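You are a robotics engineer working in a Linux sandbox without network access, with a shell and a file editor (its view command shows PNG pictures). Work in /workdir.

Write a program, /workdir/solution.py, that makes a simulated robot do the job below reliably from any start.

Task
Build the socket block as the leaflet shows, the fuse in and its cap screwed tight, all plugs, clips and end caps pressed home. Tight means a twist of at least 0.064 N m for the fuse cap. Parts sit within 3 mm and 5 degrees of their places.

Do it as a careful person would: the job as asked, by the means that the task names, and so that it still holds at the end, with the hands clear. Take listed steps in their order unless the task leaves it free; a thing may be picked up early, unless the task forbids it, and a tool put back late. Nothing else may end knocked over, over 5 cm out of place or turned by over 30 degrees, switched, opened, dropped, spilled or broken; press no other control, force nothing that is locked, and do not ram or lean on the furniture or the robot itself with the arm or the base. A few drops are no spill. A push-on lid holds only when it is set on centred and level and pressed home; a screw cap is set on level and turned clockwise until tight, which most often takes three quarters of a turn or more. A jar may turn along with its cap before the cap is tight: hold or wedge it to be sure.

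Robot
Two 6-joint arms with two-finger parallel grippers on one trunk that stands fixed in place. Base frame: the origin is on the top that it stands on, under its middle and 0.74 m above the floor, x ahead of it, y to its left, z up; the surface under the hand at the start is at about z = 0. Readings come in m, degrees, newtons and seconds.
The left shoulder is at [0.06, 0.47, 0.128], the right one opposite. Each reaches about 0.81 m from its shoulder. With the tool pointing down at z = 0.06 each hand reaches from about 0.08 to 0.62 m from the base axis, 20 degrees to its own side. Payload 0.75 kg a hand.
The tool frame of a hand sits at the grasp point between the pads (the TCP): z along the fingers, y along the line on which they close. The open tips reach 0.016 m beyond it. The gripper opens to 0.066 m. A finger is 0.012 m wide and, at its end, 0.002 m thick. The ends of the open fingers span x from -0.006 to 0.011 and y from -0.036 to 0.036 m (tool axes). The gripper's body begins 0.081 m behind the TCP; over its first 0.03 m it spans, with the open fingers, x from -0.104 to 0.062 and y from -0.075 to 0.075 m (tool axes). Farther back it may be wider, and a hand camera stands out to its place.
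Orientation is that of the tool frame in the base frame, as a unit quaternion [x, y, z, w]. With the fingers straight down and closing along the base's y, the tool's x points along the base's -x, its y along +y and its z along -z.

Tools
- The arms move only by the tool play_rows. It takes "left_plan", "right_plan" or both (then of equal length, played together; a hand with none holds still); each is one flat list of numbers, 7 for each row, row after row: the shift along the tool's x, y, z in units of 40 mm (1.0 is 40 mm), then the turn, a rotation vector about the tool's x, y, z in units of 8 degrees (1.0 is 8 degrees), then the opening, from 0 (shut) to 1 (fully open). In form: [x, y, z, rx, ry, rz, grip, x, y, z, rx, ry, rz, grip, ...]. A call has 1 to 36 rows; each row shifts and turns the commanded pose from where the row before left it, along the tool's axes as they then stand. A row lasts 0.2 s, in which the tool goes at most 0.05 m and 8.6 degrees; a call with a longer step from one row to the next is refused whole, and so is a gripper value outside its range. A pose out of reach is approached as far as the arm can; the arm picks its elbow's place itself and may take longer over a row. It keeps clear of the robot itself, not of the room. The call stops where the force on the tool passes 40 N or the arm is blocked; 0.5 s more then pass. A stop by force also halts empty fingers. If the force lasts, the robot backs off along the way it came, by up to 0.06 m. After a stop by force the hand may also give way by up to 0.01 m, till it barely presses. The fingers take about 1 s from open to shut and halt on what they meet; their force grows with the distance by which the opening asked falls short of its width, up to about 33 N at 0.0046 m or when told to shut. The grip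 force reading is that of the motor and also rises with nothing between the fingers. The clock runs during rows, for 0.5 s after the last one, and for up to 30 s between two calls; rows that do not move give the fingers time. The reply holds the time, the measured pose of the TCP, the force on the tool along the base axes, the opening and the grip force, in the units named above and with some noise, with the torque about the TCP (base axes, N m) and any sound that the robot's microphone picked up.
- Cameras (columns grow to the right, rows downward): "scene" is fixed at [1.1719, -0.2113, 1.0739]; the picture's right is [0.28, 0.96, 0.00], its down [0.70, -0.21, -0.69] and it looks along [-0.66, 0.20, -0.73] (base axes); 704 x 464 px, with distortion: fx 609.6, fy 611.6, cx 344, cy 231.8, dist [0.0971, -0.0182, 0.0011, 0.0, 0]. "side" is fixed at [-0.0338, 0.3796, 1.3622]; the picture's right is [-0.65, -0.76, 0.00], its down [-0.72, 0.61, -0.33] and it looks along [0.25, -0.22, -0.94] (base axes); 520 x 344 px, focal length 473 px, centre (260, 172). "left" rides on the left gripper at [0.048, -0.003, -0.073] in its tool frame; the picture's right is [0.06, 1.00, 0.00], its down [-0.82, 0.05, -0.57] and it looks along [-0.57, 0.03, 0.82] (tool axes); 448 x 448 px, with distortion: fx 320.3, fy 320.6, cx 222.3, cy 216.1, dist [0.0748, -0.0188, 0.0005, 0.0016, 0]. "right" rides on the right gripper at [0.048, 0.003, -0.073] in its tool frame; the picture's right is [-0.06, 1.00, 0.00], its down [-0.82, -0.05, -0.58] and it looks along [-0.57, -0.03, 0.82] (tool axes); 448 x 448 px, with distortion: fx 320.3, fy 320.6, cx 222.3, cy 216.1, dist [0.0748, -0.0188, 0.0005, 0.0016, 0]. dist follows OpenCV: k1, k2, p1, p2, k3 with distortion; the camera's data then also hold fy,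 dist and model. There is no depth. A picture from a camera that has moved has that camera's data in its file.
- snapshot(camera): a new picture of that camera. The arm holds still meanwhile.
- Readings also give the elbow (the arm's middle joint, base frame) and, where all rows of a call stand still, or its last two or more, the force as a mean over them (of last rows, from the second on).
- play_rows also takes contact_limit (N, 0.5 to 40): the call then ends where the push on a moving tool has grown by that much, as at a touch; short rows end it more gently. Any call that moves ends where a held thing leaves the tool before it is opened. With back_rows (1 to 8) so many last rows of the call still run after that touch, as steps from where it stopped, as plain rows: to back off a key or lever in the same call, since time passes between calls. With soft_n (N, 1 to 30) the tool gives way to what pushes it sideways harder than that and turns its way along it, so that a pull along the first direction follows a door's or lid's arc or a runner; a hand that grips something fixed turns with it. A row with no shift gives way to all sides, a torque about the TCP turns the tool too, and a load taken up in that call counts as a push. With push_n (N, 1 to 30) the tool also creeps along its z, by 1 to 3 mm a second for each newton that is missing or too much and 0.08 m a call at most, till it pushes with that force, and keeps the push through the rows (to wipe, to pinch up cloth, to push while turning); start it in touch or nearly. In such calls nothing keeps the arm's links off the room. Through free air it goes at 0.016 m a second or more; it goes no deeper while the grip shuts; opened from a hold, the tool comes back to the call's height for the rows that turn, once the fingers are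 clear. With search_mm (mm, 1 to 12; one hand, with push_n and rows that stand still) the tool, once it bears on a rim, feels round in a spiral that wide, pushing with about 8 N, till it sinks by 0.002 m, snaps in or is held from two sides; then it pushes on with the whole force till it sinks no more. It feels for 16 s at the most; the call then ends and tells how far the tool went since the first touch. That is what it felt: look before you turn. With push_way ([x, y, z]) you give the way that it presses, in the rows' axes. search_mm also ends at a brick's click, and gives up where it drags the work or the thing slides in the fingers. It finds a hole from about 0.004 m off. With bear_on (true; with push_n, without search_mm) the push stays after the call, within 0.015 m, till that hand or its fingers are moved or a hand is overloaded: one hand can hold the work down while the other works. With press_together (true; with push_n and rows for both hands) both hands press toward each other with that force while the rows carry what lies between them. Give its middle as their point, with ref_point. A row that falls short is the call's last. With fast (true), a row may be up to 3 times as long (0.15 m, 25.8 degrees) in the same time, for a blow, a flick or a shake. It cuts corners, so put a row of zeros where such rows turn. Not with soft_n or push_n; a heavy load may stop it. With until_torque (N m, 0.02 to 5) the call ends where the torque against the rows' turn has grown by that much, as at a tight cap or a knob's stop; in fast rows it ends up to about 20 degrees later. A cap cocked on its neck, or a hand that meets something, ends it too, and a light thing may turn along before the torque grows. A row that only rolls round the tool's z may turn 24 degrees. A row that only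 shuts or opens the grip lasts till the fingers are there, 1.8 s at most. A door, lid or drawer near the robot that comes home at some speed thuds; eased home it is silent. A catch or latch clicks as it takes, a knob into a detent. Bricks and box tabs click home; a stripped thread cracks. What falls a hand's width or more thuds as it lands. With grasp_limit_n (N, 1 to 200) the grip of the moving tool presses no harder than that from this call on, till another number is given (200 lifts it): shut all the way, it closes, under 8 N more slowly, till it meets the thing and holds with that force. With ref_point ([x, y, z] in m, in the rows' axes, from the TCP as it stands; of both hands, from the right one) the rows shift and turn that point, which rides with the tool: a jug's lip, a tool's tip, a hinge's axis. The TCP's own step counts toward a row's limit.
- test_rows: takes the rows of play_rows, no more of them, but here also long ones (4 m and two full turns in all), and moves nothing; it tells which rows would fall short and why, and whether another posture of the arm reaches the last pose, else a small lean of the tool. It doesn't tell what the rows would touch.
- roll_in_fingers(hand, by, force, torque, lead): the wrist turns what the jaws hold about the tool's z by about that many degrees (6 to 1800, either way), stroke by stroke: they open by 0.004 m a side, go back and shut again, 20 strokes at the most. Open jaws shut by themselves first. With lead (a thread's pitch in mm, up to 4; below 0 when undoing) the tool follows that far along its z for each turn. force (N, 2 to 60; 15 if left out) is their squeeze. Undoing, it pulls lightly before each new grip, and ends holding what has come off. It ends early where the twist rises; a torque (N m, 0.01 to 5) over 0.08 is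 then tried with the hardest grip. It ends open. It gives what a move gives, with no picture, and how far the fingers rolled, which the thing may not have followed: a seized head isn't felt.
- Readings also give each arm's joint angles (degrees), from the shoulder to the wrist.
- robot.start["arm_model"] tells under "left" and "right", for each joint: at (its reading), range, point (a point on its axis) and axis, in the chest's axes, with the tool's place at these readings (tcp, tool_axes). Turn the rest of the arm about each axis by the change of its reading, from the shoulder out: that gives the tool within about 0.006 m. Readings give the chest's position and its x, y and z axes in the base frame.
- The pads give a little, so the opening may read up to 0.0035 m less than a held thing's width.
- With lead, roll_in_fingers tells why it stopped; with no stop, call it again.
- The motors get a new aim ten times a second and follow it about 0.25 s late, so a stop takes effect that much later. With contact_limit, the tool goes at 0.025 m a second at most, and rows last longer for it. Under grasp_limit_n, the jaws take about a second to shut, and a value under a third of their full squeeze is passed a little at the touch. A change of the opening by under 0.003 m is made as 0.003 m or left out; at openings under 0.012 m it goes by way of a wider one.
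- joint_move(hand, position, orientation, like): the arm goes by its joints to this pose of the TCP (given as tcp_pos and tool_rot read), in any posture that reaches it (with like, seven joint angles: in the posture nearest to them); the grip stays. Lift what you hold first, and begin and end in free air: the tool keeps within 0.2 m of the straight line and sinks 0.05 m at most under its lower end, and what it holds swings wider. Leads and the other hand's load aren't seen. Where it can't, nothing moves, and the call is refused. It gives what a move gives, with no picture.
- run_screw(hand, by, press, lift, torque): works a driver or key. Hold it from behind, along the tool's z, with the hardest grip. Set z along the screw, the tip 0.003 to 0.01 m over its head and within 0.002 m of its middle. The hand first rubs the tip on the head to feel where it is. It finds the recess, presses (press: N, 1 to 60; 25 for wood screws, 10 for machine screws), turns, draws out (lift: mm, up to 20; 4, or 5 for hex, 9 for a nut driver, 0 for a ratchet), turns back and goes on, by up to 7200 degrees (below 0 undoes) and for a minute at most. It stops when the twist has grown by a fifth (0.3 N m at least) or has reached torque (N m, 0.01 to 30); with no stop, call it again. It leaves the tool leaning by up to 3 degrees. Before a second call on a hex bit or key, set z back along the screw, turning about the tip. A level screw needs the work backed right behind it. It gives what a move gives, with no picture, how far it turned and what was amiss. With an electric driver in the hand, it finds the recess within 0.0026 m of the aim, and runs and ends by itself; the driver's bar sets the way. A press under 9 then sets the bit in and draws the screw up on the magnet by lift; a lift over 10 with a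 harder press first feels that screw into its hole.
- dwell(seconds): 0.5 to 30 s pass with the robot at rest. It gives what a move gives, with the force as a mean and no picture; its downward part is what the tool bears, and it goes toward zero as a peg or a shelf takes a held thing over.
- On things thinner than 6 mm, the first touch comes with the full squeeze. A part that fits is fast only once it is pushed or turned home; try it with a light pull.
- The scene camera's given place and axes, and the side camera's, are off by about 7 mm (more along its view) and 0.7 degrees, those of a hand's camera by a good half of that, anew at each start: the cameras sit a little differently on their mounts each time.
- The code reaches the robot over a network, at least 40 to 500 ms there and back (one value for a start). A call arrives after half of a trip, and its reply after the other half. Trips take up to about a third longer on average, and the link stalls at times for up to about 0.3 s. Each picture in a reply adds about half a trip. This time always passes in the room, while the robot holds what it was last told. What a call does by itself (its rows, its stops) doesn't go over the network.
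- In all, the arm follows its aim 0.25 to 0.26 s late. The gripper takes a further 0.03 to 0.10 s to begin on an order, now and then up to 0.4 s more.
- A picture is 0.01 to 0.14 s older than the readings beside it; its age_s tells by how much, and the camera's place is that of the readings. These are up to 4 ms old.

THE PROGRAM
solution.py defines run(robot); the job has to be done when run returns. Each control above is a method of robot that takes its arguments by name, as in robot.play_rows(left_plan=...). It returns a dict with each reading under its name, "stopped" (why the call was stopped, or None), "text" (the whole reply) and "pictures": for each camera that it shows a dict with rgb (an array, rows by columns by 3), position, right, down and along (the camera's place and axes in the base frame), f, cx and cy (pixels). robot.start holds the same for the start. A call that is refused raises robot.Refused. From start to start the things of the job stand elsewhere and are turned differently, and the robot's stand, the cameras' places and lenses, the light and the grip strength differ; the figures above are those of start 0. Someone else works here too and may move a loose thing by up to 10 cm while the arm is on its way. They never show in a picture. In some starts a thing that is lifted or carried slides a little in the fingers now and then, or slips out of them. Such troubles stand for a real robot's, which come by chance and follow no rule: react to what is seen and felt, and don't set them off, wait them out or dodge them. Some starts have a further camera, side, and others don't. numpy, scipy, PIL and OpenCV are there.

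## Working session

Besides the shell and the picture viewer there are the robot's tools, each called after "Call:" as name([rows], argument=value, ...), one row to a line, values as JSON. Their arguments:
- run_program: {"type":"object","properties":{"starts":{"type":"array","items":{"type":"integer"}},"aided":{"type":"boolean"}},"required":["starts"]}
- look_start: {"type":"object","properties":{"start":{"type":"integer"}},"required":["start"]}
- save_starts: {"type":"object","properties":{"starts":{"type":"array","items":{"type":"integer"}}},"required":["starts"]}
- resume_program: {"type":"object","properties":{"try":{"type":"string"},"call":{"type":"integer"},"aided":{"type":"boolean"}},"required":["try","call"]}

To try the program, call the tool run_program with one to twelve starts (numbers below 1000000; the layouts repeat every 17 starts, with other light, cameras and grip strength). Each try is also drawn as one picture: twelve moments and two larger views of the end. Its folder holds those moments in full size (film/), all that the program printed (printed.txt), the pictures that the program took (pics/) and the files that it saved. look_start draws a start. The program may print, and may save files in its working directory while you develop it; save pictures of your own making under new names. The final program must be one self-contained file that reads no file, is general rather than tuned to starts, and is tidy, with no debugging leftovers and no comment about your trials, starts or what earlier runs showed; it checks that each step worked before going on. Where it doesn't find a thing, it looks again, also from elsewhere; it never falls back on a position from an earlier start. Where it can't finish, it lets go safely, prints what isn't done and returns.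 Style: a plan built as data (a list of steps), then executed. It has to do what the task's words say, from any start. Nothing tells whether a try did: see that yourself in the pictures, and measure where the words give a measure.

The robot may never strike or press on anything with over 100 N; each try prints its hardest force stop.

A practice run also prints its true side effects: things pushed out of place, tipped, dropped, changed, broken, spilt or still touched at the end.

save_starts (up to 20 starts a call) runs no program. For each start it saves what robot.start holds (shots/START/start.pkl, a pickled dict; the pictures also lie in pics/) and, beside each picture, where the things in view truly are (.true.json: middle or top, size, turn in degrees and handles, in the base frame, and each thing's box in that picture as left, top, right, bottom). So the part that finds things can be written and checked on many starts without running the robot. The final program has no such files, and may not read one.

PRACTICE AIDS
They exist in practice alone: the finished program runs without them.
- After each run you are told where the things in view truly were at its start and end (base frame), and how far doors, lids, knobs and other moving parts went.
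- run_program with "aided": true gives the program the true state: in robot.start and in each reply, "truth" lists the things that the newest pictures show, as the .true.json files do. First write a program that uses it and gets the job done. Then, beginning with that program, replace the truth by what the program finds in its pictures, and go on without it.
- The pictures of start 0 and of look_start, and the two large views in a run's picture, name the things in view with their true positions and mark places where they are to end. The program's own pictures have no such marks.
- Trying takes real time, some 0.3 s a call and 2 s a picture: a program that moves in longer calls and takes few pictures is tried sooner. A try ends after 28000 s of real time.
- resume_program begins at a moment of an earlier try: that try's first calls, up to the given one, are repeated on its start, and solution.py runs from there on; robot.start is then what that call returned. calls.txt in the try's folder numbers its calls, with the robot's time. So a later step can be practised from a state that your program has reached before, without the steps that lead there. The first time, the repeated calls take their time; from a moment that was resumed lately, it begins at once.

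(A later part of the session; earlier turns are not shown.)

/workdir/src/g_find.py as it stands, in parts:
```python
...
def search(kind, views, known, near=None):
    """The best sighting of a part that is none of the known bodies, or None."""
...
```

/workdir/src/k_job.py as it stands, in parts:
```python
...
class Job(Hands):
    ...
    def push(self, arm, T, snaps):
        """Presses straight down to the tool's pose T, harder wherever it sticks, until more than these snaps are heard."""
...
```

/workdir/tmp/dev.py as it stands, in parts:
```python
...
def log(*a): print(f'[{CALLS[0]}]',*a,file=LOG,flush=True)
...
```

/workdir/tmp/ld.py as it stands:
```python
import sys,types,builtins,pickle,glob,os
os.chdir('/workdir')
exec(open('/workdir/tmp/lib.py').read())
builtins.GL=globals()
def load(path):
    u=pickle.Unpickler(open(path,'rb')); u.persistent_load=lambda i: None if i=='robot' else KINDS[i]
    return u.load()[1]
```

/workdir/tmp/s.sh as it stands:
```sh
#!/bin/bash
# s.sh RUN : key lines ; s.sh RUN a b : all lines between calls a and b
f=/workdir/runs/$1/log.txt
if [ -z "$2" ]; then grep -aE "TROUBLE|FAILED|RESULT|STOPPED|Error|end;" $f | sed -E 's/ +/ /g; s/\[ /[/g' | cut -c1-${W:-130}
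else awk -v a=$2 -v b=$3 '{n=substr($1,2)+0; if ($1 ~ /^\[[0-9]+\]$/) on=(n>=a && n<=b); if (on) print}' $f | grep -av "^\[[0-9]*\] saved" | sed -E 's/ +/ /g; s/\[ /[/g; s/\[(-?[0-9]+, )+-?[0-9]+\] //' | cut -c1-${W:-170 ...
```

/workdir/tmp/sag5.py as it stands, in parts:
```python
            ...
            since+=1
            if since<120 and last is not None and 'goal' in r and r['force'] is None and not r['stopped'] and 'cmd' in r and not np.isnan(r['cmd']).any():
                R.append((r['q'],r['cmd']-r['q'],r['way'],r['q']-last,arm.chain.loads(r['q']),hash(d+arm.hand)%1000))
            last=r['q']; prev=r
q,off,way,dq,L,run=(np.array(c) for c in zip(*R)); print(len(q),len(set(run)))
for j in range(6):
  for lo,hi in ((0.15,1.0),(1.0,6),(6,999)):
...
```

```bash
cd /workdir; python3 - <<'E'
s=open('tmp/sag5.py').read()
s=s.replace("hash(d+arm.hand)%1000))","since))").replace("since<120","since<1500")
s=s[:s.index("for j in range(6):")]+'''
mod=L*(0,-0.19,-0.1,-0.6,-0.5,0)+way*(np.array((0.14,0.52,0.44,0.13,0.21,0.19))+abs(L)*(0,0.08,0,0,0,0))
for lo,hi in ((0,8),(8,20),(20,50),(50,120),(120,300),(300,700),(700,1500)):
    m=(abs(way)>0.99)&(dq*way>0.15)&((run>=lo)&(run<hi))[:,None]
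    print(lo,hi,m.sum(0),np.sqrt((((off-mod)*m)**2).sum(0)/m.sum(0)),((off-mod)*m).sum(0)/m.sum(0))
'''
open('tmp/sag6.py','w').write(s)
E
OMP_NUM_THREADS=1 python3 tmp/sag6.py; grep -a "joint_move" runs/024_start6/calls.txt | head -3; sed -n 100,103p runs/024_start6/calls.txt | cut -c1-400
```

```text
4948 728
0 8 [220 249 254 181 257 244] [0.16 0.27 0.46 0.15 0.34 0.21] [-0.   -0.02  0.02  0.01  0.   -0.  ]
8 20 [232 323 340 239 339 279] [0.17 0.28 0.47 0.21 0.34 0.3 ] [ 0.01 -0.05  0.04 -0.01 -0.02 -0.01]
20 50 [363 447 514 345 517 436] [0.19 0.31 0.55 0.22 0.44 0.3 ] [ 0.02  0.02 -0.01 -0.01 -0.02 -0.03]
50 120 [604 790 899 601 881 706] [0.19 0.33 0.64 0.24 0.51 0.35] [ 0.   -0.03  0.04  0.02  0.01 -0.02]
120 300 [ 687  914 1100  706 1082  881] [0.21 0.51 0.85 0.3  0.62 0.46] [-0.02 -0.02  0.06 -0.04  0.06 -0.06]
300 700 [370 509 594 357 596 491] [0.34 0.7  1.12 0.38 0.99 0.76] [ 0.03  0.07 -0.43 -0.06  0.6  -0.07]
700 1500 [ 8 26 44 17 35 21] [0.09 0.36 0.38 0.15 0.3  0.21] [ 0.05  0.22  0.24 -0.12 -0.22 -0.08]
60 144.6 s joint_move
73 165.4 s joint_move
89 198.7 s joint_move
100 217.5 s play_rows
101 219.4 s play_rows
102 220.4 s joint_move
103 227.9 s play_rows
```

```bash
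cd /workdir; W=170 tmp/s.sh 024_start6 1668 1960 | grep -vE "STOPPED|confirm|hover" | awk '/feel/{n++; if (n%6) next} 1' | head -75
```

```text
[1672] measure phone charger [0.03 -0.22 0.27 -0.36 -0.29 0.4 ] edges 0.91/81 at [-0.74 -22.68 77.64] 0.0 rail [-0.67 1.05 0.04]
[1672] RESULT phone charger True [-0.42 0.22 0.98 -0.23 -0.63 0.11]
[1672] === step 15 purple stick t 3220.8 20:55:33
[1676] measure charger module [-1.04 -1.17 -0.09 -0.01 -0.09 0.55] edges 0.84/212 at [-0.57 -75.38 37.92] -89.9 rail [-0.6 0.94 0.01]
[1683] plan purple stick 8.1 [('pick', 'right', 15), ('fit', 'right', 15)]
[1685] before grasp purple stick [0.01 -0.42 -0.01 0.04 -0.07 0.2 ] <fill 0.69 edges 0.95/35 q 2.59 lead 0> <cam 0.84/374 ok 1.0>
[1687] at grasp purple stick [0.21 -0.77 0.21 -0.12 -0.02 0.23] sweep 7.0 width 31.9
[1688] closed 16.8 of 17.6 [0.61 -0.86 1.52 0.04 0.02 -0.01]
[1690] inspect 1 purple stick [0.42 -0.1 0.17 0.08 -0.3 -0.05] share 0.90 of 41 lead 12 width 16.8 <cam 0.85/341 ok 1.5>
[1690] plan purple stick 7.3 [('fit', 'right', 15)]
[1694] inspect 2 purple stick [0.66 -0.21 0.43 0.01 -0.11 -0.04] share 0.75 of 70 lead 12 width 16.8 <cam 0.85/210 ok 0.8> <cam 0.73/264 ok 1.0>
[1694] measure charger module [0.21 0.13 0.25 0.07 0.1 0.02] edges 0.84/151 at [-0.47 -75.17 38.17] -89.9 rail [-0.52 0.85 0.04]
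[1707] push 13.0 [-0.3 -0.22 4.35 -0.37 -0.64 0.3 ] [4.48 12.51 12.5 ] [0. 0.] bend 55
[1708] push 16.3 [-0.3 -0.31 4.35 -0.37 -0.64 0.3 ] [4.38 12.91 13.1 ] [0. 0.] bend 55
[1709] push 19.6 [-0.14 -1.92 4.23 -0.85 -0.67 0.47] [2.29 8.9 15.7 ] [0. 0.] bend 55
[1710] push 22.900000000000002 [0.16 -3.02 3. -1.01 -0.83 0.44] [6.18 15.31 18. ] [0. 0.] bend 55
[1711] push 26.200000000000003 [-0.07 -5.03 1.34 -1.67 -1. 0.41] [3.08 13. 19.9 ] [0. 0.] bend 55
[1712] pressed purple stick False [0.52 -8.01 1.67 -2. -0.84 0.44]
[1714] inspect 2 purple stick [-1.95 0.17 0.17 -0.07 -7.91 0.03] share 0.83 of 46 lead 12 width 16.8 <cam 0.81/215 ok 0.3> <cam 0.67/274 ok 1.2>
[1714] seen [-0.27 -5.35 2.13 5.84 -0.86 0.39]
[1714] TROUBLE Trouble('the purple stick does not go in') 
[1715] plan purple stick 5.6 [('fit', 'right', 7)]
[1720] inspect 2 purple stick [0.45 0.01 1.49 -0.03 6.51 0.01] share 0.76 of 66 lead 12 width 16.8 <cam 0.84/249 ok 0.4> <cam 0.66/317 ok 0.7>
[1720] measure charger module [-0.39 -3.1 -0.11 -0.01 -0.04 -0.03] edges 0.53/157 at [-1.31 -78.26 38.06] -89.9 rail [-0.15 0.85 0.09]
[1724] BLOCKED right [-1.05 -0.23 -2.26 -0.35 0.17 -0. ] [2.3, 1.7, 8.8]
[1725] TROUBLE Trouble('the purple stick finds no way into its place') 
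[1726] plan purple stick 6.5 [('fit', 'right', 13)]
[1731] inspect 2 purple stick [0.04 -0.05 -0.27 0.01 0.91 -0.02] share 0.75 of 70 lead 9 width 16.8 <cam 0.89/221 ok 0.5> <cam 0.63/270 ok 0.4>
[1731] measure charger module [-0.18 0.06 -0.1 0.01 0.02 0.53] edges 0.62/155 at [-0.68 -75.11 38.08] -89.3 rail [-0.47 0.85 0.02]
[1741] feel 2 [0.47 0.46 3.81 0.67 -0.12 0.17] [-0.7, -4.9, 13.4]
[1754] feel 7 [-0.17 -0.86 3.76 0.1 -0.34 -0.1 ] [-5.5, -7.5, 17.5]
[1774] feel 2 [-0.44 0.16 3.4 0.5 -0.09 -0.07] [3.5, 2.7, 25.6]
[1787] feel 7 [0.25 -0.05 3.29 0.27 -0.23 0.33] [-6.1, -7.2, 23.7]
[1801] BLOCKED right [-2.25 0.06 -1.58 -0.35 0.22 0.33] [1.8, 0.9, 19.8]
[1802] TROUBLE Trouble('the purple stick finds no way into its place') 
[1806] inspect 1 purple stick [0.21 0.47 -3.13 -0.18 -7.89 -0.01] share 0.85 of 35 lead 13 width 16.8 <cam 0.78/194 ok 0.8>
[1812] lowered purple stick [0.68 1.29 0.38 0.4 -0.15 0.13]
[1821] wide look purple stick <fill 0.66 edges 0.88/51 q 2.42 lead 9>
[1830] measure charger module [1.43 0.47 -0.28 0.05 0.01 -0.76] edges 0.44/215 at [0.39 -74.69 37.89] -90.6 rail [0.13 0.84 -0.03]
[1833] measure charger module [-0.09 0.58 0.2 0.18 0.06 -0.6 ] edges 0.54/323 at [0.29 -74.57 38.38] -90.4 rail [-1.18 0.84 -0.11]
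[1835] measure charger module [-0.41 0.55 0.25 0.19 0.08 -0.76] edges 0.48/438 at [0.22 -74.61 38.43] -90.6 rail [-1.45 0.84 -0.1 ]
[1839] plan purple stick 0.3 [('pick', 'left', 2), ('fit', 'left', 0)]
[1841] before grasp purple stick [-0.28 -0.05 0.04 0.03 0.34 0.26] <fill 0.78 edges 0.91/33 q 2.61 lead 0> <cam 0.78/115 ok 0.7>
[1849] at grasp purple stick [-0.19 -0.14 1.41 0.09 -0.01 0.1 ] sweep 7.0 width 22.3
[1850] closed 7.8 of 8.8 [-0.08 0.16 1.02 0.2 -0.01 0.1 ]
[1852] inspect 1 purple stick [0.14 -0.09 0.03 0.02 -0.11 -0.01] share 0.69 of 14 lead 20 width 7.8 <cam 0.97/85 ok 0.6>
[1852] plan purple stick 1.1 [('fit', 'left', 0)]
[1856] inspect 2 purple stick [0.26 0.18 -0.59 -0.02 -0.33 0.02] share 0.83 of 60 lead 20 width 7.8 <cam 0.79/304 ok 1.3> <cam 0.86/164 ok 0.9>
[1856] measure charger module [-2.47 -3.03 0.18 -0.04 -0.06 -1.13] edges 0.61/170 at [-1.07 -78.11 38.35] -91.0 rail [-1.6 0.75 -0.55]
[1860] BLOCKED left [-0.82 0.3 -3.74 0.47 0.25 -0.21] [-6.3, 11.1, 11.5]
[1861] TROUBLE Trouble('the purple stick finds no way into its place') 
[1863] plan purple stick 1.6 [('fit', 'left', 0)]
[1868] inspect 2 purple stick [-0.18 0.19 -0.21 -0.04 -0.3 0.01] share 0.80 of 60 lead 18 width 7.8 <cam 0.80/315 ok 0.5> <cam 0.88/210 ok 0.9>
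[1868] measure charger module [-2.26 -3.05 0.13 -0.04 -0.07 -1.12] edges 0.62/176 at [-0.9 -78.13 38.31] -91.0 rail [-1.49 0.74 -0.6 ]
[1872] BLOCKED left [-0.52 1.25 -4.03 0.55 0.52 -0.07] [4.6, -8.3, 27.3]
[1873] TROUBLE Trouble('the purple stick finds no way into its place') 
[1878] inspect 1 purple stick [-0.09 -0.39 -0.18 0.06 0.32 -0.03] share 0.75 of 15 lead 5 width 7.8 <cam 0.51/143 ok 0.8>
[1881] BLOCKED left [-0.2 -0.61 2.74 -0.12 0.15 -0.06] [1.3, -4.1, -3.1]
[1883] lowered purple stick [0.42 0.74 -0.6 -0.69 -0.56 -0.55]
[1891] wide look purple stick <fill 0.64 edges 0.82/92 q 2.28 lead 20>
[1900] measure charger module [-2.42 0.33 0.07 0.1 0.01 -0.69] edges 0.54/212 at [-0.98 -74.71 38.24] -90.5 rail [-1.6 0.7 -0.6]
[1903] measure charger module [-2.24 0.29 0.46 0.26 0.07 -1.06] edges 0.62/320 at [-0.85 -74.74 38.63] -90.9 rail [-1.6 0.7 -0.57]
[1905] measure charger module [-2.1 0.33 0.44 0.2 0.05 -1.16] edges 0.59/430 at [-1.27 -74.71 38.61] -91.0 rail [-1.22 0.71 -0.42]
[1909] plan purple stick 9.8 [('pick', 'right', 0), ('pass', 'right', 55), ('fit', 'left', 0)]
[1912] before grasp purple stick [0.39 -0.58 -0.03 0.02 0.01 -0.06] <fill 0.80 edges 0.89/76 q 2.58 lead 0> <cam 0.51/132 ok 0.3>
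[1917] at grasp purple stick [0.42 1.05 0.44 0.29 -0.1 -0.1 ] sweep 4.0 width 25.8
[1918] closed 16.8 of 17.6 [0.91 0.34 0.32 0.1 -0.27 0.12]
[1920] inspect 1 purple stick [0.72 -0.03 -1.99 0.03 5.12 0.08] share 0.91 of 79 lead 20 width 16.8 <cam 0.60/86 ok 1.0>
[1920] plan purple stick 4.8 [('pass', 'right', 55), ('fit', 'left', 0)]
[1922] inspect 1 purple stick [0.02 0.05 0.18 0.01 -0.18 0.11] share 0.91 of 80 lead 20 width 16.8 <cam 0.81/201 ok 1.0>
[1924] hand over purple stick [-0.36 0.97 -1.14 -0.44 -0.25 -0.1 ] share 0.77 of 24 <cam 0.89/159 ok 0.5> [0.77, 0.32, 0.77, 0.7, 0.77]
[1929] at grasp purple stick [0.36 0.09 0.53 -0.06 -0.06 -0.02] sweep 4.5 width 18.3
[1930] closed 8.1 of 8.8 [0.31 0.59 0.18 0.06 0.01 0.38]
[1934] inspect 1 purple stick [-0.58 0.21 -0.15 -0.02 -0.26 0.01] share 0.74 of 15 lead 20 width 7.8 <cam 0.84/57 ok 0.3>
[1934] plan purple stick 0.4 [('fit', 'left', 0)]
```

```bash
cd /workdir; cat tmp/m.py; ls runs/024_start6/v1{694,714,720,830,833,900,903}_*; python3 tmp/m.py 4 480 runs/024_start6/v1694_*inspect* runs/024_start6/v1720_*measure* runs/024_start6/v1830_* runs/024_start6/v1833_*_measure.jpg
```

```text
import sys,cv2,glob,numpy as np
fs=[f for a in sys.argv[3:] for f in sorted(glob.glob(a))]; nc=int(sys.argv[1]); sz=int(sys.argv[2])
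ims=[cv2.resize(cv2.imread(f),(sz,sz),interpolation=cv2.INTER_AREA) for f in fs]
for i,f in zip(ims,fs): cv2.putText(i,f.split('/')[-1][:-4],(4,14),0,0.45,(255,0,255),1)
while len(ims)%nc: ims.append(ims[0]*0)
cv2.imwrite('/workdir/tmp/a.png',np.vstack([np.hstack(ims[i:i+nc]) for i in range(0,len(ims),nc)]))
runs/024_start6/v1694_6_inspect.jpg
runs/024_start6/v1694_7_inspect.jpg
runs/024_start6/v1694_8_measure.jpg
runs/024_start6/v1694_9_measure.jpg
runs/024_start6/v1714_0_inspect.jpg
runs/024_start6/v1714_1_inspect.jpg
runs/024_start6/v1720_2_inspect.jpg
runs/024_start6/v1720_3_inspect.jpg
runs/024_start6/v1720_4_measure.jpg
runs/024_start6/v1720_5_measure.jpg
runs/024_start6/v1830_3_measure.jpg
runs/024_start6/v1830_4_measure.jpg
runs/024_start6/v1833_5_measure.jpg
runs/024_start6/v1833_6_measure.jpg
runs/024_start6/v1833_7_measure.jpg
runs/024_start6/v1900_7_measure.jpg
runs/024_start6/v1900_8_measure.jpg
runs/024_start6/v1903_0_measure.jpg
runs/024_start6/v1903_1_measure.jpg
runs/024_start6/v1903_9_measure.jpg
```

View /workdir/tmp/a.png

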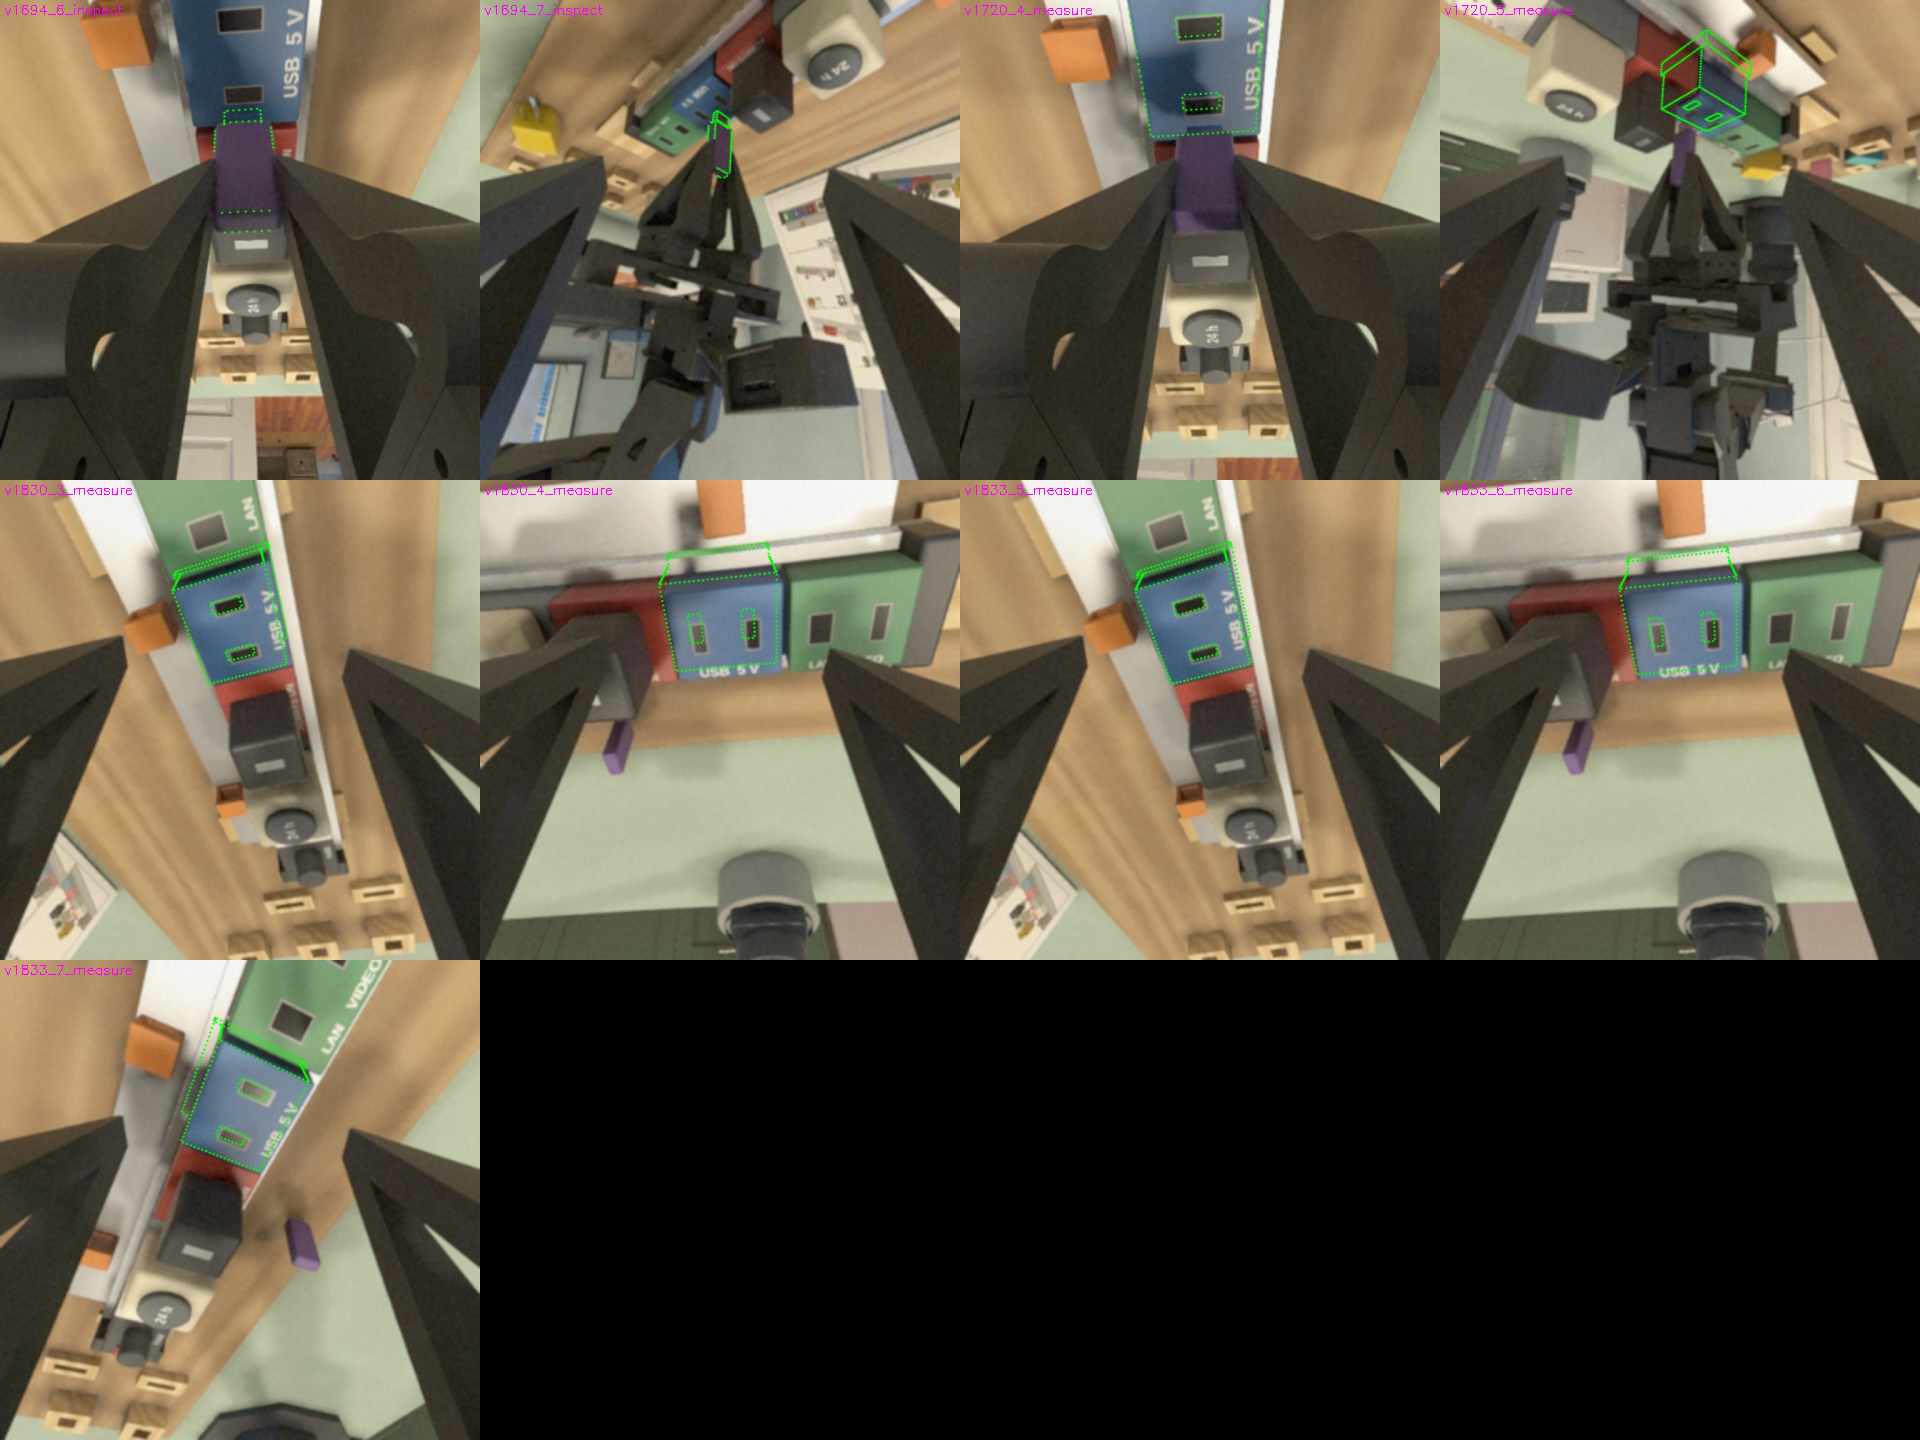

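```bash
cd /workdir; cat > tmp/pr.py <<'E'
import re,sys,glob
for d in sorted(glob.glob(f'/workdir/runs/{sys.argv[1]}_start*')):
    out=[];push=[];hov=0;plan='';tamp=False
    for l in open(d+'/log.txt',errors='ignore'):
        l=re.sub(' +',' ',l).replace('[ ','[')
        if m:=re.search(r"\] plan .* ([\d.]+) \[\('fit', '(\w)\w+', (\d+)\)\]",l): plan=f'{m[2]}{m[3]}°c{m[1]}'; hov=0
        if ' hover ' in l: hov+=1
        if m:=re.search(r'\] push ([\d.]+) \[(\S+) (\S+) (\S+)',l): push.append([float(x) for x in m.groups()])
        if m:=re.search(r'\] pressed (.*) (True|False)',l):
            p=push[-1] if push else [0,0,0,0]; out.append(f'{m[1].split()[0][:5]} {plan} h{hov} F{p[0]:.0f} d({p[1]:.1f},{p[2]:.1f},{p[3]:.1f}){"" if m[2]=="True" else " NOSNAP"}'); push=[]
        if '] tamp' in l: tamp=True
        if tamp and 'RESULT' in l:
            p=push[-1] if push else [0,0,0,0]; out.append(f'TAMP F{p[0]:.0f} d({p[1]:.1f},{p[2]:.1f},{p[3]:.1f})'); push=[]; tamp=False
        if 'finds no way' in l and 'TROUBLE' in l: out.append(f'NOWAY {plan} h{hov}')
    print(d.split('_')[-1],' | '.join(out))
E
python3 tmp/pr.py 024
```

```text
start1 end l0°c0.0 h1 F16 d(0.5,-0.1,0.6) | end r0°c0.0 h1 F13 d(0.2,-0.5,0.7) | clip l0°c0.3 h1 F16 d(0.3,0.6,0.5) | clip r4°c1.1 h1 F16 d(1.9,0.4,-2.2) | outle l0°c0.1 h1 F26 d(-0.1,0.9,0.7) | plug l0°c2.0 h1 F26 d(-0.9,0.6,-0.2) | phone l0°c2.8 h1 F26 d(-0.4,0.7,0.5) | NOWAY r0°c1.1 h10 | NOWAY r0°c1.4 h8 | purpl r0°c1.4 h4 F26 d(-0.5,-1.7,0.5) | pink r0°c0.4 h1 F23 d(0.1,-0.2,0.3) | teal r1°c1.0 h1 F16 d(-0.8,-0.6,1.4) | white r0°c0.3 h1 F26 d(-0.4,-1.0,1.2) | NOWAY l0°c0.2 h0 | NOWAY l0°c0.3 h0 | plug l0°c0.6 h2 F26 d(-0.1,0.6,4.5) | TAMP F36 d(0.1,-1.8,4.6) | TAMP F36 d(0.6,-0.7,4.6) | NOWAY l0°c0.0 h0 | TAMP F30 d(-1.2,0.5,4.5)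 | TAMP F30 d(-1.7,-0.7,3.1)
start12 end l0°c0.0 h1 F16 d(-0.2,0.3,0.5) | end r0°c0.8 h1 F13 d(-0.4,-0.7,0.2) | clip l0°c0.0 h1 F16 d(0.5,0.1,-0.8) | clip r3°c0.9 h3 F16 d(0.1,-0.2,-1.2) | outle l0°c0.1 h1 F33 d(-1.1,1.4,-0.2) | plug l0°c0.5 h1 F26 d(-0.1,1.7,-0.3) | phone l0°c1.7 h1 F26 d(-0.3,1.6,0.6) | purpl r0°c0.2 h1 F23 d(-0.8,-1.2,1.2) | pink r2°c0.7 h1 F16 d(-0.0,-0.6,2.2) | teal r0°c0.2 h1 F26 d(-0.3,-1.1,1.4) | white r0°c0.1 h1 F23 d(-0.4,-0.6,1.2)
start14 end l0°c0.1 h2 F13 d(-0.7,0.0,0.2) | end r0°c0.4 h1 F0 d(0.0,0.0,0.0) | clip l0°c0.2 h1 F36 d(0.1,0.3,2.2) NOSNAP | clip l5°c0.9 h1 F26 d(0.2,-0.0,0.8) | clip r3°c1.0 h1 F20 d(0.7,-0.4,-3.4) | outle l0°c0.1 h1 F33 d(-2.1,2.0,-0.3) | plug l0°c2.1 h1 F30 d(-2.3,1.4,-0.2) | phone l0°c0.6 h1 F30 d(-1.2,1.5,0.6) | purpl r0°c0.3 h2 F20 d(-0.2,-1.0,0.5) | pink r0°c0.1 h7 F23 d(0.0,-1.0,0.9) | teal r1°c0.1 h1 F26 d(-0.3,-1.4,0.5) | white r0°c0.1 h1 F26 d(-0.1,-2.7,-0.0)
start15 end l0°c0.2 h1 F23 d(-0.5,0.4,0.6) | end r0°c0.2 h1 F20 d(0.2,0.1,1.3) | clip l2°c0.6 h1 F26 d(0.9,-0.0,-2.8) | clip r0°c0.8 h1 F26 d(0.3,-0.2,0.6) | outle l5°c0.7 h1 F26 d(-0.4,0.6,0.5) | plug l0°c0.4 h1 F26 d(-0.7,1.0,0.1) | phone l0°c1.3 h1 F26 d(-0.3,0.6,1.4) | purpl r0°c0.4 h2 F23 d(-0.1,-2.2,0.6) | NOWAY r0°c0.3 h10 | pink r1°c0.8 h2 F26 d(-0.2,-1.7,0.9) | teal r0°c0.2 h1 F23 d(0.2,-1.0,3.3) | white r0°c0.2 h3 F26 d(-0.3,-1.5,1.0)
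start2 end l1°c0.2 h1 F13 d(-0.8,0.4,0.5) | end r0°c0.6 h1 F20 d(-0.0,-0.1,1.2) | clip l0°c0.2 h1 F23 d(-0.0,0.0,-1.2) | clip r0°c0.3 h1 F23 d(0.1,-0.1,0.2) | outle l0°c0.0 h1 F30 d(-0.8,0.8,0.5) | plug l0°c2.2 h1 F26 d(-0.6,0.8,0.3) | phone l0°c1.4 h1 F26 d(-0.5,1.3,0.6) | purpl r0°c0.3 h3 F20 d(-0.9,-1.2,0.6) | pink r0°c0.8 h1 F13 d(-0.2,0.1,1.7) | teal r0°c0.3 h1 F23 d(-0.0,-1.1,1.7) | white r0°c0.0 h2 F26 d(-0.1,-3.4,0.5)
start4 end l1°c0.2 h1 F23 d(-0.3,0.3,1.1) | end r0°c0.8 h1 F23 d(0.2,-0.3,0.4) | clip l6°c2.3 h2 F23 d(0.0,0.5,-0.1) | clip r0°c0.2 h1 F16 d(0.3,0.4,-1.1) | outle l0°c0.0 h1 F26 d(-0.2,2.1,0.4) | plug r0°c3.5 h1 F16 d(-0.1,-0.4,11.4) | TAMP F30 d(1.2,2.0,0.5) | phone r0°c0.2 h1 F33 d(-1.0,-1.2,0.6) | purpl r0°c0.0 h1 F30 d(-0.4,-3.4,-1.2) | pink r0°c0.2 h2 F26 d(-0.2,-2.5,-0.5) | teal r0°c0.0 h1 F36 d(-0.6,-1.2,-1.3) | white r0°c0.2 h1 F26 d(-0.4,-4.0,0.1)
start6 end l0°c0.5 h1 F13 d(-0.4,0.1,0.8) | end r0°c0.4 h1 F13 d(-0.3,-0.5,0.3) | clip l0°c0.3 h1 F13 d(0.3,0.5,-1.1) | clip l0°c5.9 h1 F33 d(-6.6,0.5,-0.0) NOSNAP | clip l10°c5.4 h1 F20 d(0.8,0.5,0.3) | NOWAY l0°c0.0 h0 | plug l0°c0.0 h1 F26 d(-0.8,1.1,0.4) | NOWAY l0°c0.2 h0 | phone l0°c0.1 h1 F16 d(-0.4,0.2,0.8) | purpl r15°c7.3 h1 F26 d(-0.1,-5.0,1.3) NOSNAP | NOWAY r7°c5.6 h0 | NOWAY r13°c6.5 h6 | NOWAY l0°c1.1 h0 | NOWAY l0°c1.6 h0 | purpl l0°c0.4 h1 F0 d(0.0,0.0,0.0) | TAMP F26 d(-0.8,-1.6,6.5) | TAMP F30 d(-0.4,-3.1,6.3) | purpl l0°c1.1 h6 F33 d(-0.0,1.3,6.3) | TAMP F0 d(0.0,0.0,0.0) | pink r0°c2.1 h1 F20 d(-0.9,-0.9,1.5) | teal r0°c0.5 h1 F23 d(-0.3,-0.5,1.2) | white r0°c0.2 h1 F20 d(0.0,-0.8,0.8)
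start9 end l0°c0.1 h6 F36 d(-2.9,0.6,1.6) NOSNAP | end l10°c4.6 h1 F26 d(-0.5,-0.2,-0.1) | end r7°c2.6 h2 F13 d(-0.6,0.2,0.8) | clip l0°c0.1 h1 F26 d(-0.3,0.5,0.0) | clip r0°c0.5 h4 F16 d(0.3,0.5,-0.1) | outle l0°c0.2 h1 F30 d(-0.6,1.6,-0.2) | plug l0°c2.0 h1 F26 d(-1.8,0.9,1.1) | NOWAY l0°c1.5 h0 | NOWAY l0°c2.3 h0 | phone l0°c1.6 h1 F33 d(0.7,-0.6,-1.4) | purpl r0°c0.5 h1 F20 d(0.3,-0.3,0.4) | pink r0°c0.3 h2 F20 d(-1.1,-1.3,0.2) | teal r0°c0.5 h2 F20 d(-0.3,-0.3,0.8) | white r0°c0.2 h1 F23 d(-1.0,-1.7,1.3) | TAMP F33 d(-0.7,0.7,1.8) | TAMP F33 d(-1.3,0.9,1.8)
```

```bash
cd /workdir; W=150 tmp/s.sh 024_start1 1465 1690 | grep -E "hover|inspect 2|measure|TROUBLE|pressed|feel (0|13)" | cut -c1-125 | awk '/feel 13/{next} 1' | sed -E 's/ \[-?[0-9.]+, .*//' | head -64
```

```text
[1469] inspect 2 purple stick [0.35 -0.17 -0.43 -0. 0.17 0.01] share 0.74 of 43 lead 15 width 7.8 <cam 0.75/302 ok 0.8> <cam 
[1469] measure charger module [-0.49 0.14 0.11 -0. 0.09 0.02] edges 0.80/169 at [-0.95 -76.1 38.03] -90.1 rail [-0.34 1.04 -0
[1477] hover [0. 0.] [-1.51 -0.84 1.83 0.02 0.21 -0.04]
[1478] feel 0 [-1. -0.15 0.43 0.02 0.21 -0.05]
[1485] hover [0.4 0. ] [0.83 0.34 1.96 0.14 0.09 0.08]
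[1486] feel 0 [1.24 0.83 1.27 0.25 -0.03 0.19]
[1493] hover [0. -0.2] [-0.49 -0.15 1.56 0.13 0.21 -0.04]
[1494] feel 0 [0.71 -0.37 0.21 -0.09 -0.02 0.07]
[1499] hover [0. 0.6] [-0.09 0.25 2.14 0.02 0.21 -0.03]
[1500] feel 0 [0.28 1.42 0.52 0.02 -0.35 0.08]
[1509] hover [-0.4 -0.4] [-0.92 -0.55 2.31 -0.1 0.1 0.08]
[1510] feel 0 [-0.49 -0.16 0.25 0.13 -0.02 0.17]
[1516] hover [-0.4 -1. ] [-0.81 -1.05 1.41 -0.09 0.09 0.3 ]
[1517] feel 0 [-0.72 -1.15 0.61 -0.1 -0.02 0.07]
[1525] hover [-0.2 0.8] [-0.11 0.64 1.29 -0.21 0.1 0.09]
[1526] feel 0 [0.32 1.33 0.17 0.25 -0.13 0.06]
[1533] hover [1. 0.2] [0.7 0.13 2.03 0.02 -0.01 -0.26]
[1534] feel 0 [0.29 -0.47 0.39 -0.21 -0.01 -0.15]
[1543] hover [-1. 0.8] [-0.84 0.54 1.58 -0.21 -0.01 -0.03]
[1544] feel 0 [-1.52 0.25 0.32 0.01 -0.01 -0.05]
[1552] hover [0. -1.2] [-0.01 -1.46 1.11 -0.09 -0.03 0.18]
[1553] feel 0 [-0.39 -0.86 0.25 0.13 -0.02 -0.06]
[1557] TROUBLE Trouble('the purple stick finds no way into its place') 
[1563] inspect 2 purple stick [-0.03 -0.08 0.15 0.02 -0.16 0.01] share 0.79 of 45 lead 14 width 7.8 <cam 0.77/287 ok 0.8> <ca
[1563] measure charger module [0.5 0.15 -0.04 -0.04 -0.13 -0.01] edges 0.83/173 at [-0.61 -75.95 37.99] -90.1 rail [-0.24 1.0
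[1571] hover [0. 0.] [0.14 -0.47 0.71 -0.38 0.24 0.19]
[1572] feel 0 [0.84 0.81 0.76 -0.04 -0.09 -0.27]
[1580] hover [0. -0.2] [-0.18 -0.27 2.44 -0.15 0.01 0.19]
[1581] feel 0 [-0.35 -0.17 0.3 0.19 -0.11 0.05]
[1590] hover [0.4 -0.2] [0.84 -0.08 1.16 -0.04 -0.1 -0.05]
[1591] feel 0 [0.36 0.42 1.61 0.19 0.01 -0.05]
[1596] hover [0.2 -0.6] [0.07 -0.67 0.59 0.08 0.23 -0.06]
[1597] feel 0 [-0.44 -1.47 0.32 0.3 -0.11 0.03]
[1602] hover [0.8 -0.4] [0.84 -0.38 2.26 -0.04 -0.11 0.07]
[1603] feel 0 [-0.24 -0.47 0.39 0.08 0.12 0.05]
[1610] hover [-1. 0.4] [-1.08 0.23 1.16 -0.04 0.02 -0.05]
[1611] feel 0 [-0.33 -0.26 0.51 0.19 0.23 -0.07]
[1618] hover [1. -0.6] [0.76 -0.57 1.47 -0.03 0.12 0.07]
[1619] feel 0 [0.16 -1.37 0.35 -0.15 0.23 0.06]
[1628] hover [-1. 0.6] [-1.39 0.24 1.22 -0.27 0.12 0.42]
[1629] feel 0 [-0.55 0.14 0.5 0.19 0. 0.28]
[1636] TROUBLE Trouble('the purple stick finds no way into its place') 
[1642] inspect 2 purple stick [0.2 0.08 0.05 -0.01 0.23 -0.02] share 0.75 of 43 lead 13 width 7.8 <cam 0.77/315 ok 0.8> <cam 
[1642] measure charger module [0.07 0.22 -0.07 0.04 0.06 0.27] edges 0.80/169 at [-0.55 -75.71 37.92] -89.8 rail [-0.21 1.02 
[1647] hover [0. 0.] [-0.23 -0.1 1.17 0.16 0.34 0.27]
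[1648] feel 0 [1.46 -0.53 0.24 0.04 -0.11 0.27]
[1657] hover [0. 0.] [-0.56 0.19 1.65 0.04 0.25 -0.18]
[1658] feel 0 [0.11 -0.42 0.39 -0.2 -0.21 0.28]
[1665] hover [-0.2 0.4] [-0.17 0.79 2.96 0.15 0.02 0.06]
[1666] feel 0 [-1.08 -0.31 0.44 0.03 0.02 0.04]
[1673] hover [0.4 0.4] [0.24 0.08 0.5 -0.19 0.13 0.06]
[1674] feel 0 [0.15 -0.22 0.34 0.04 0.01 0.04]
[1685] pressed purple stick True [1.37 -1.93 0.23 0.04 0.56 -0.25]
```

```bash
cd /workdir; W=150 tmp/s.sh 024_start9 735 800 | cut -c1-150 | head -50;  W=150 tmp/s.sh 024_start9 130 162 | grep -E "push|pressed|seen|inspect"; W=150 tmp/s.sh 024_start14 1270 1293 | grep -E "feel|push|pressed|seen|inspect"
```

```text
[737] hover [0. 0.] [0.04 -0.35 2.29 0.06 -0.05 0.39]
[738] feel 0 [0.83 -1.55 0.65 -0.52 -0.11 -0.18] [3.1, -3.5, 11.2]
[739] feel 1 [0.65 -1.14 0.26 -0.32 -0.23 -0.18] [3.0, -2.6, 9.1]
[740] feel 2 [-0.36 0.57 -0.48 0.17 0.15 -0.12] [-1.2, 1.8, 6.4]
[741] feel 3 [-0.36 0.67 -0.67 0.17 0.15 -0.18] [1.4, -0.9, 11.0]
[744] hover [0.2 -0.2] [-0.26 -0.14 1.49 -0.05 0.01 -0.18]
[745] feel 0 [-0.66 -0.63 -0.49 0.07 0.21 -0.12] [0.3, -0.1, 7.8]
[746] feel 1 [0.04 -1.03 -0.81 -0.14 0.07 -0.13] [2.8, -4.8, 7.4]
[747] feel 2 [0.05 -1.42 -1.33 -0.26 -0.13 -0.18] [2.2, -4.1, 9.4]
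[748] feel 3 [-0.76 -0.72 -1.89 0.02 0.1 0.23] [-1.0, 2.4, 7.2]
[749] feel 3 [-0.55 -0.71 -2.2 -0.04 0.01 -0.18] [1.5, -3.5, 11.0]
[750] feel 3 [-0.45 -0.51 -2.7 -0.04 0.01 -0.13] [0.4, -0.8, 9.8]
[757] hover [0.6 0. ] [0.74 0.15 2.2 0.05 -0.04 -0.28]
[758] feel 0 [0.33 -0.13 -1.1 -0.09 0.17 -0.18] [-0.2, -0.4, 3.2]
[759] feel 1 [0.63 -0.22 -2.3 -0.05 0.01 -0.03] [1.2, -1.6, 4.4]
[760] feel 2 [0.53 -0.12 -3.11 -0.2 -0.03 -0.03] [3.9, -5.1, 10.5]
[761] sink 1 [1.33 -1.03 5.64 -0.8 -0.61 -0.04]
[762] sink 2 [1.24 -1.03 5.54 -0.8 -0.61 -0.04]
[763] sink 3 [1.13 -0.83 5.54 -0.8 -0.61 -0.04]
[764] sink 4 [1.13 -0.83 5.54 -0.8 -0.61 -0.04]
[771] measure switch module [0.06 -0.31 0.15 0.22 -0.18 0.39] edges 0.79/276 at [-0.43 126.3 38.1 ] -89.7 rail [-0.68 0.55 0.04]
[775] measure fuse [-0.35 -3.54 0.01 0.49 -0.17 -0. ] edges 0.64/21 at [-0.93 112.59 58.11] 30.0 rail [-0.51 0.52 0.04]
[775] RESULT fuse False [-0.35 -3.54 0.01 0.49 -0.17 0. ]
[775] TROUBLE Trouble('the fuse is not down in its holder') 
[779] measure switch module [-0.04 -0.02 0.02 -0.02 0. -0.18] edges 0.80/273 at [-0.53 126.39 38.12] -89.9 rail [-0.5 0.45 0.09]
[783] confirm fuse [-0.23 1.13 0.36 4.78 0.56 0.14] <fill 0.40 edges 0.58/20 q 1.56 lead 99>
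[785] confirm fuse [0.48 1.1 -0.05 4.27 -2.16 0.04] <fill 0.40 edges 0.47/31 q 1.34 lead 99>
[787] confirm fuse [0.42 1.12 -0.05 4.44 -1.99 0.02] <fill 0.40 edges 0.46/41 q 1.32 lead 99>
[793] wide look fuse <fill 0.40 edges 0.76/11 q 1.93 lead 99>
[797] confirm fuse [0.02 0.36 1.92 -1.05 6.67 -0.59] <fill 0.40 edges 0.87/9 q 2.15 lead 99>
[797] plan fuse inf []
[797] TROUBLE Trouble('no way to take the fuse to its place') 
[151] push 13.0 [-0.16 0.03 4.16 0.03 -0.17 -0.08] [0.32 -2. 9.2 ] [0. 0.] bend 99
[152] push 16.3 [-0.46 0.04 4.16 0.15 -0.17 -0.2 ] [3.44 -4.47 10.8 ] [0. 0.] bend 99
[153] push 19.6 [-0.46 0.13 3.86 0.03 -0.17 -0.2 ] [7.18 -8.43 16.8 ] [0. 0.] bend 99
[154] push 22.900000000000002 [-0.58 0.22 3.57 -0.09 0.06 0.03] [8.19 -8.82 17.7 ] [0. 0.] bend 99
[155] push 26.200000000000003 [-0.98 0.62 2.84 -0.32 -0.17 0.03] [5.98 -7.94 18. ] [0. 0.] bend 99
[156] push 29.500000000000004 [-1.66 0.54 2.54 -0.2 -0.29 -0.08] [3.98 -8.16 23.3 ] [0. 0.] bend 99
[157] push 32.800000000000004 [-2.15 0.65 2.05 -0.08 -0.29 0.03] [4.89 -8.75 25.5 ] [0. 0.] bend 99
[158] push 36.1 [-2.85 0.55 1.65 -0.08 -0.18 0.03] [3.38 -8.47 25.2 ] [0. 0.] bend 99
[159] pressed end cap False [-2.61 0.88 2.71 0.04 -0.29 -0.08]
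[161] inspect 2 end cap [-1.67 0.11 -2.79 0.21 10. -0.05] share 0.83 of 131 lead 20 width 16.8 <cam 0.65/175 ok 1.6> <cam 0.73/367 ok 1.3>
[161] seen [-1.49 0.84 5.58 -0.29 9.78 -0.09]
[1272] inspect 2 clip [-0.15 -0.12 -0.44 0. -0.97 0.07] share 0.70 of 84 lead 13 width 17.1 <cam 0.94/169 ok 1.0> <cam 0.91/211 ok 1.4>
[1278] feel 0 [0. -1.2 -0. -0.33 0.08 -0.17] [0.2, -1.6, 2.8]
[1279] feel 2 [0.4 0.12 -1.16 0.01 0.08 -0.28] [2.3, -2.7, 3.2]
[1280] feel 4 [-0.19 0.64 -2.45 0.13 0.08 -0.28] [2.8, -3.1, 3.1]
[1281] feel 7 [-0.4 1.01 -3.07 -0.09 0.07 0.07] [6.4, -6.2, 18.3]
[1282] push 13.0 [0.1 0.09 4.41 -0.21 0.07 0.07] [8.37 -10.14 12.4 ] [0. 0.] bend 75
[1283] push 16.3 [-0.02 0.17 4.43 -0.21 0.19 0.18] [7.35 -7.75 12.4 ] [0. 0.] bend 75
[1284] push 19.6 [-0.21 0.27 4.4 -0.32 0.07 0.19] [4.23 -4.27 13.4 ] [0. 0.] bend 75
[1285] push 22.900000000000002 [-0.42 0.47 4.14 -0.21 0.18 0.3 ] [9.06 -8.14 16.5 ] [0. 0.] bend 75
[1286] push 26.200000000000003 [-0.73 1.23 3.03 -0.45 0.3 0.19] [11.19 -12.22 20.9 ] [0. 0.] bend 75
[1287] push 29.500000000000004 [-1.03 1.14 3.03 -0.45 0.3 0.19] [10.39 -13.53 25.3 ] [0. 0.] bend 75
[1288] push 32.800000000000004 [-0.31 0.73 2.46 -0.8 0.07 -0.03] [-0.43 4. 30.6 ] [4.04 -5.26] bend 75
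[1289] push 36.1 [0.13 0.28 2.2 -0.77 -0.29 0.43] [1.6 0.61 32.8 ] [4.04 -5.26] bend 75
[1290] pressed clip False [0.1 1.37 2.69 -0.77 -0.29 0.32]
[1292] inspect 2 clip [0.46 0.02 -4.69 -0.05 5.27 0.06] share 0.72 of 74 lead 13 width 15.9 <cam 0.88/95 ok 0.7> <cam 0.91/208 ok 1.0>
[1292] seen [-0.61 1.29 7.56 -0.9 4.99 0.13]
```

```bash
cd /workdir; W=150 tmp/s.sh 024_start9 700 737 | cut -c1-170 | grep -E "inspect|closed|grasp|plan|measure"; ls runs/024_start9/v07[2-9]*; python3 - <<'E'
import cv2,glob,numpy as np
fs=sorted(glob.glob('/workdir/runs/024_start9/v07[23]*inspect*')+glob.glob('/workdir/runs/024_start9/v0775*')+glob.glob('/workdir/runs/024_start9/v0797*'))
ims=[]
for f in fs[-8:]:
    im=cv2.imread(f)[80:400,176:496]; im=cv2.resize(im,(480,480),interpolation=cv2.INTER_CUBIC); cv2.putText(im,f.split('/')[-1],(4,14),0,0.5,(255,0,255),1); ims.append(im)
while len(ims)%4: ims.append(ims[0]*0)
cv2.imwrite('/workdir/tmp/a.png',np.vstack([np.hstack(ims[i:i+4]) for i in range(0,len(ims),4)]))
E
```

```text
[700] measure end cap [1.49 0.52 -0. 0.33 -0.14 0.04] edges 0.93/73 at [0.1 -160.08 34.9 ] 90.2 rail [-0.77 0.74 -0.05]
[705] measure switch module [-0.28 0.83 0.2 0. -0.01 -0.03] edges 0.82/281 at [-0.45 126.32 38.09] -90.0 rail [-0.67 0.48 0.02]
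[710] plan fuse 9.8 [('pick', 'right', 4), ('pass', 'right', 53), ('fit', 'left', 0)]
[712] before grasp fuse [-0.18 -0.12 -0.03 -0.02 -0.04 -0.01] <fill 0.40 edges 0.62/15 q 1.64 lead 0> <cam 0.95/204 ok 2.0>
[714] at grasp fuse [-0.58 -0.34 -0.3 -0.19 0.17 0. ] sweep 7.0 width 19.6
[715] closed 5.2 of 6.0 [1.05 -0.62 2.18 0.16 -0.18 -0.11]
[717] inspect 1 fuse [-1.92 -0.1 -0.75 0.06 -0.7 0. ] share 0.87 of 10 lead 99 width 5.2 <cam 0.95/203 ok 1.8>
[717] plan fuse 8.3 [('pass', 'right', 49), ('fit', 'left', 0)]
[719] inspect 1 fuse [-1.79 -0.12 -0.66 -0.01 -0.61 0. ] share 0.92 of 10 lead 99 width 5.2 <cam 0.00/0 UNTRUSTED 0.0>
[723] at grasp fuse [-0.49 -0.26 -0.59 0.15 -0.05 -0.01] sweep 4.5 width 15.6
[724] closed 5.0 of 6.0 [-0.82 1.25 -1.97 0.25 0.05 -0.2 ]
[728] inspect 1 fuse [0.42 0.33 0.39 -0.06 -0.74 -0. ] share 0.77 of 12 lead 99 width 5.2 <cam 0.82/125 ok 0.3>
[728] plan fuse 1.5 [('fit', 'left', 0)]
[732] inspect 2 fuse [-0.01 0.25 -0.06 -0.05 0.23 -0. ] share 0.77 of 25 lead 99 width 5.2 <cam 0.88/261 ok 1.6> <cam 0.92/332 ok 0.9>
[732] measure switch module [-0.1 0.36 -0.15 -0.2 0.17 -0.14] edges 0.80/276 at [-0.41 126.72 37.95] -90.1 rail [-0.98 0.44 -0.05]
runs/024_start9/v0721_8_pass.jpg
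runs/024_start9/v0728_9_inspect.jpg
runs/024_start9/v0732_0_inspect.jpg
runs/024_start9/v0732_1_inspect.jpg
runs/024_start9/v0732_2_measure.jpg
runs/024_start9/v0732_3_measure.jpg
runs/024_start9/v0771_4_measure.jpg
runs/024_start9/v0771_5_measure.jpg
runs/024_start9/v0775_6_measure.jpg
runs/024_start9/v0775_7_measure.jpg
runs/024_start9/v0779_8_measure.jpg
runs/024_start9/v0779_9_measure.jpg
runs/024_start9/v0787_0_confirm.jpg
runs/024_start9/v0787_1_confirm.jpg
runs/024_start9/v0787_2_confirm.jpg
runs/024_start9/v0787_3_confirm.jpg
runs/024_start9/v0797_4_confirm.jpg
runs/024_start9/v0797_5_confirm.jpg
```

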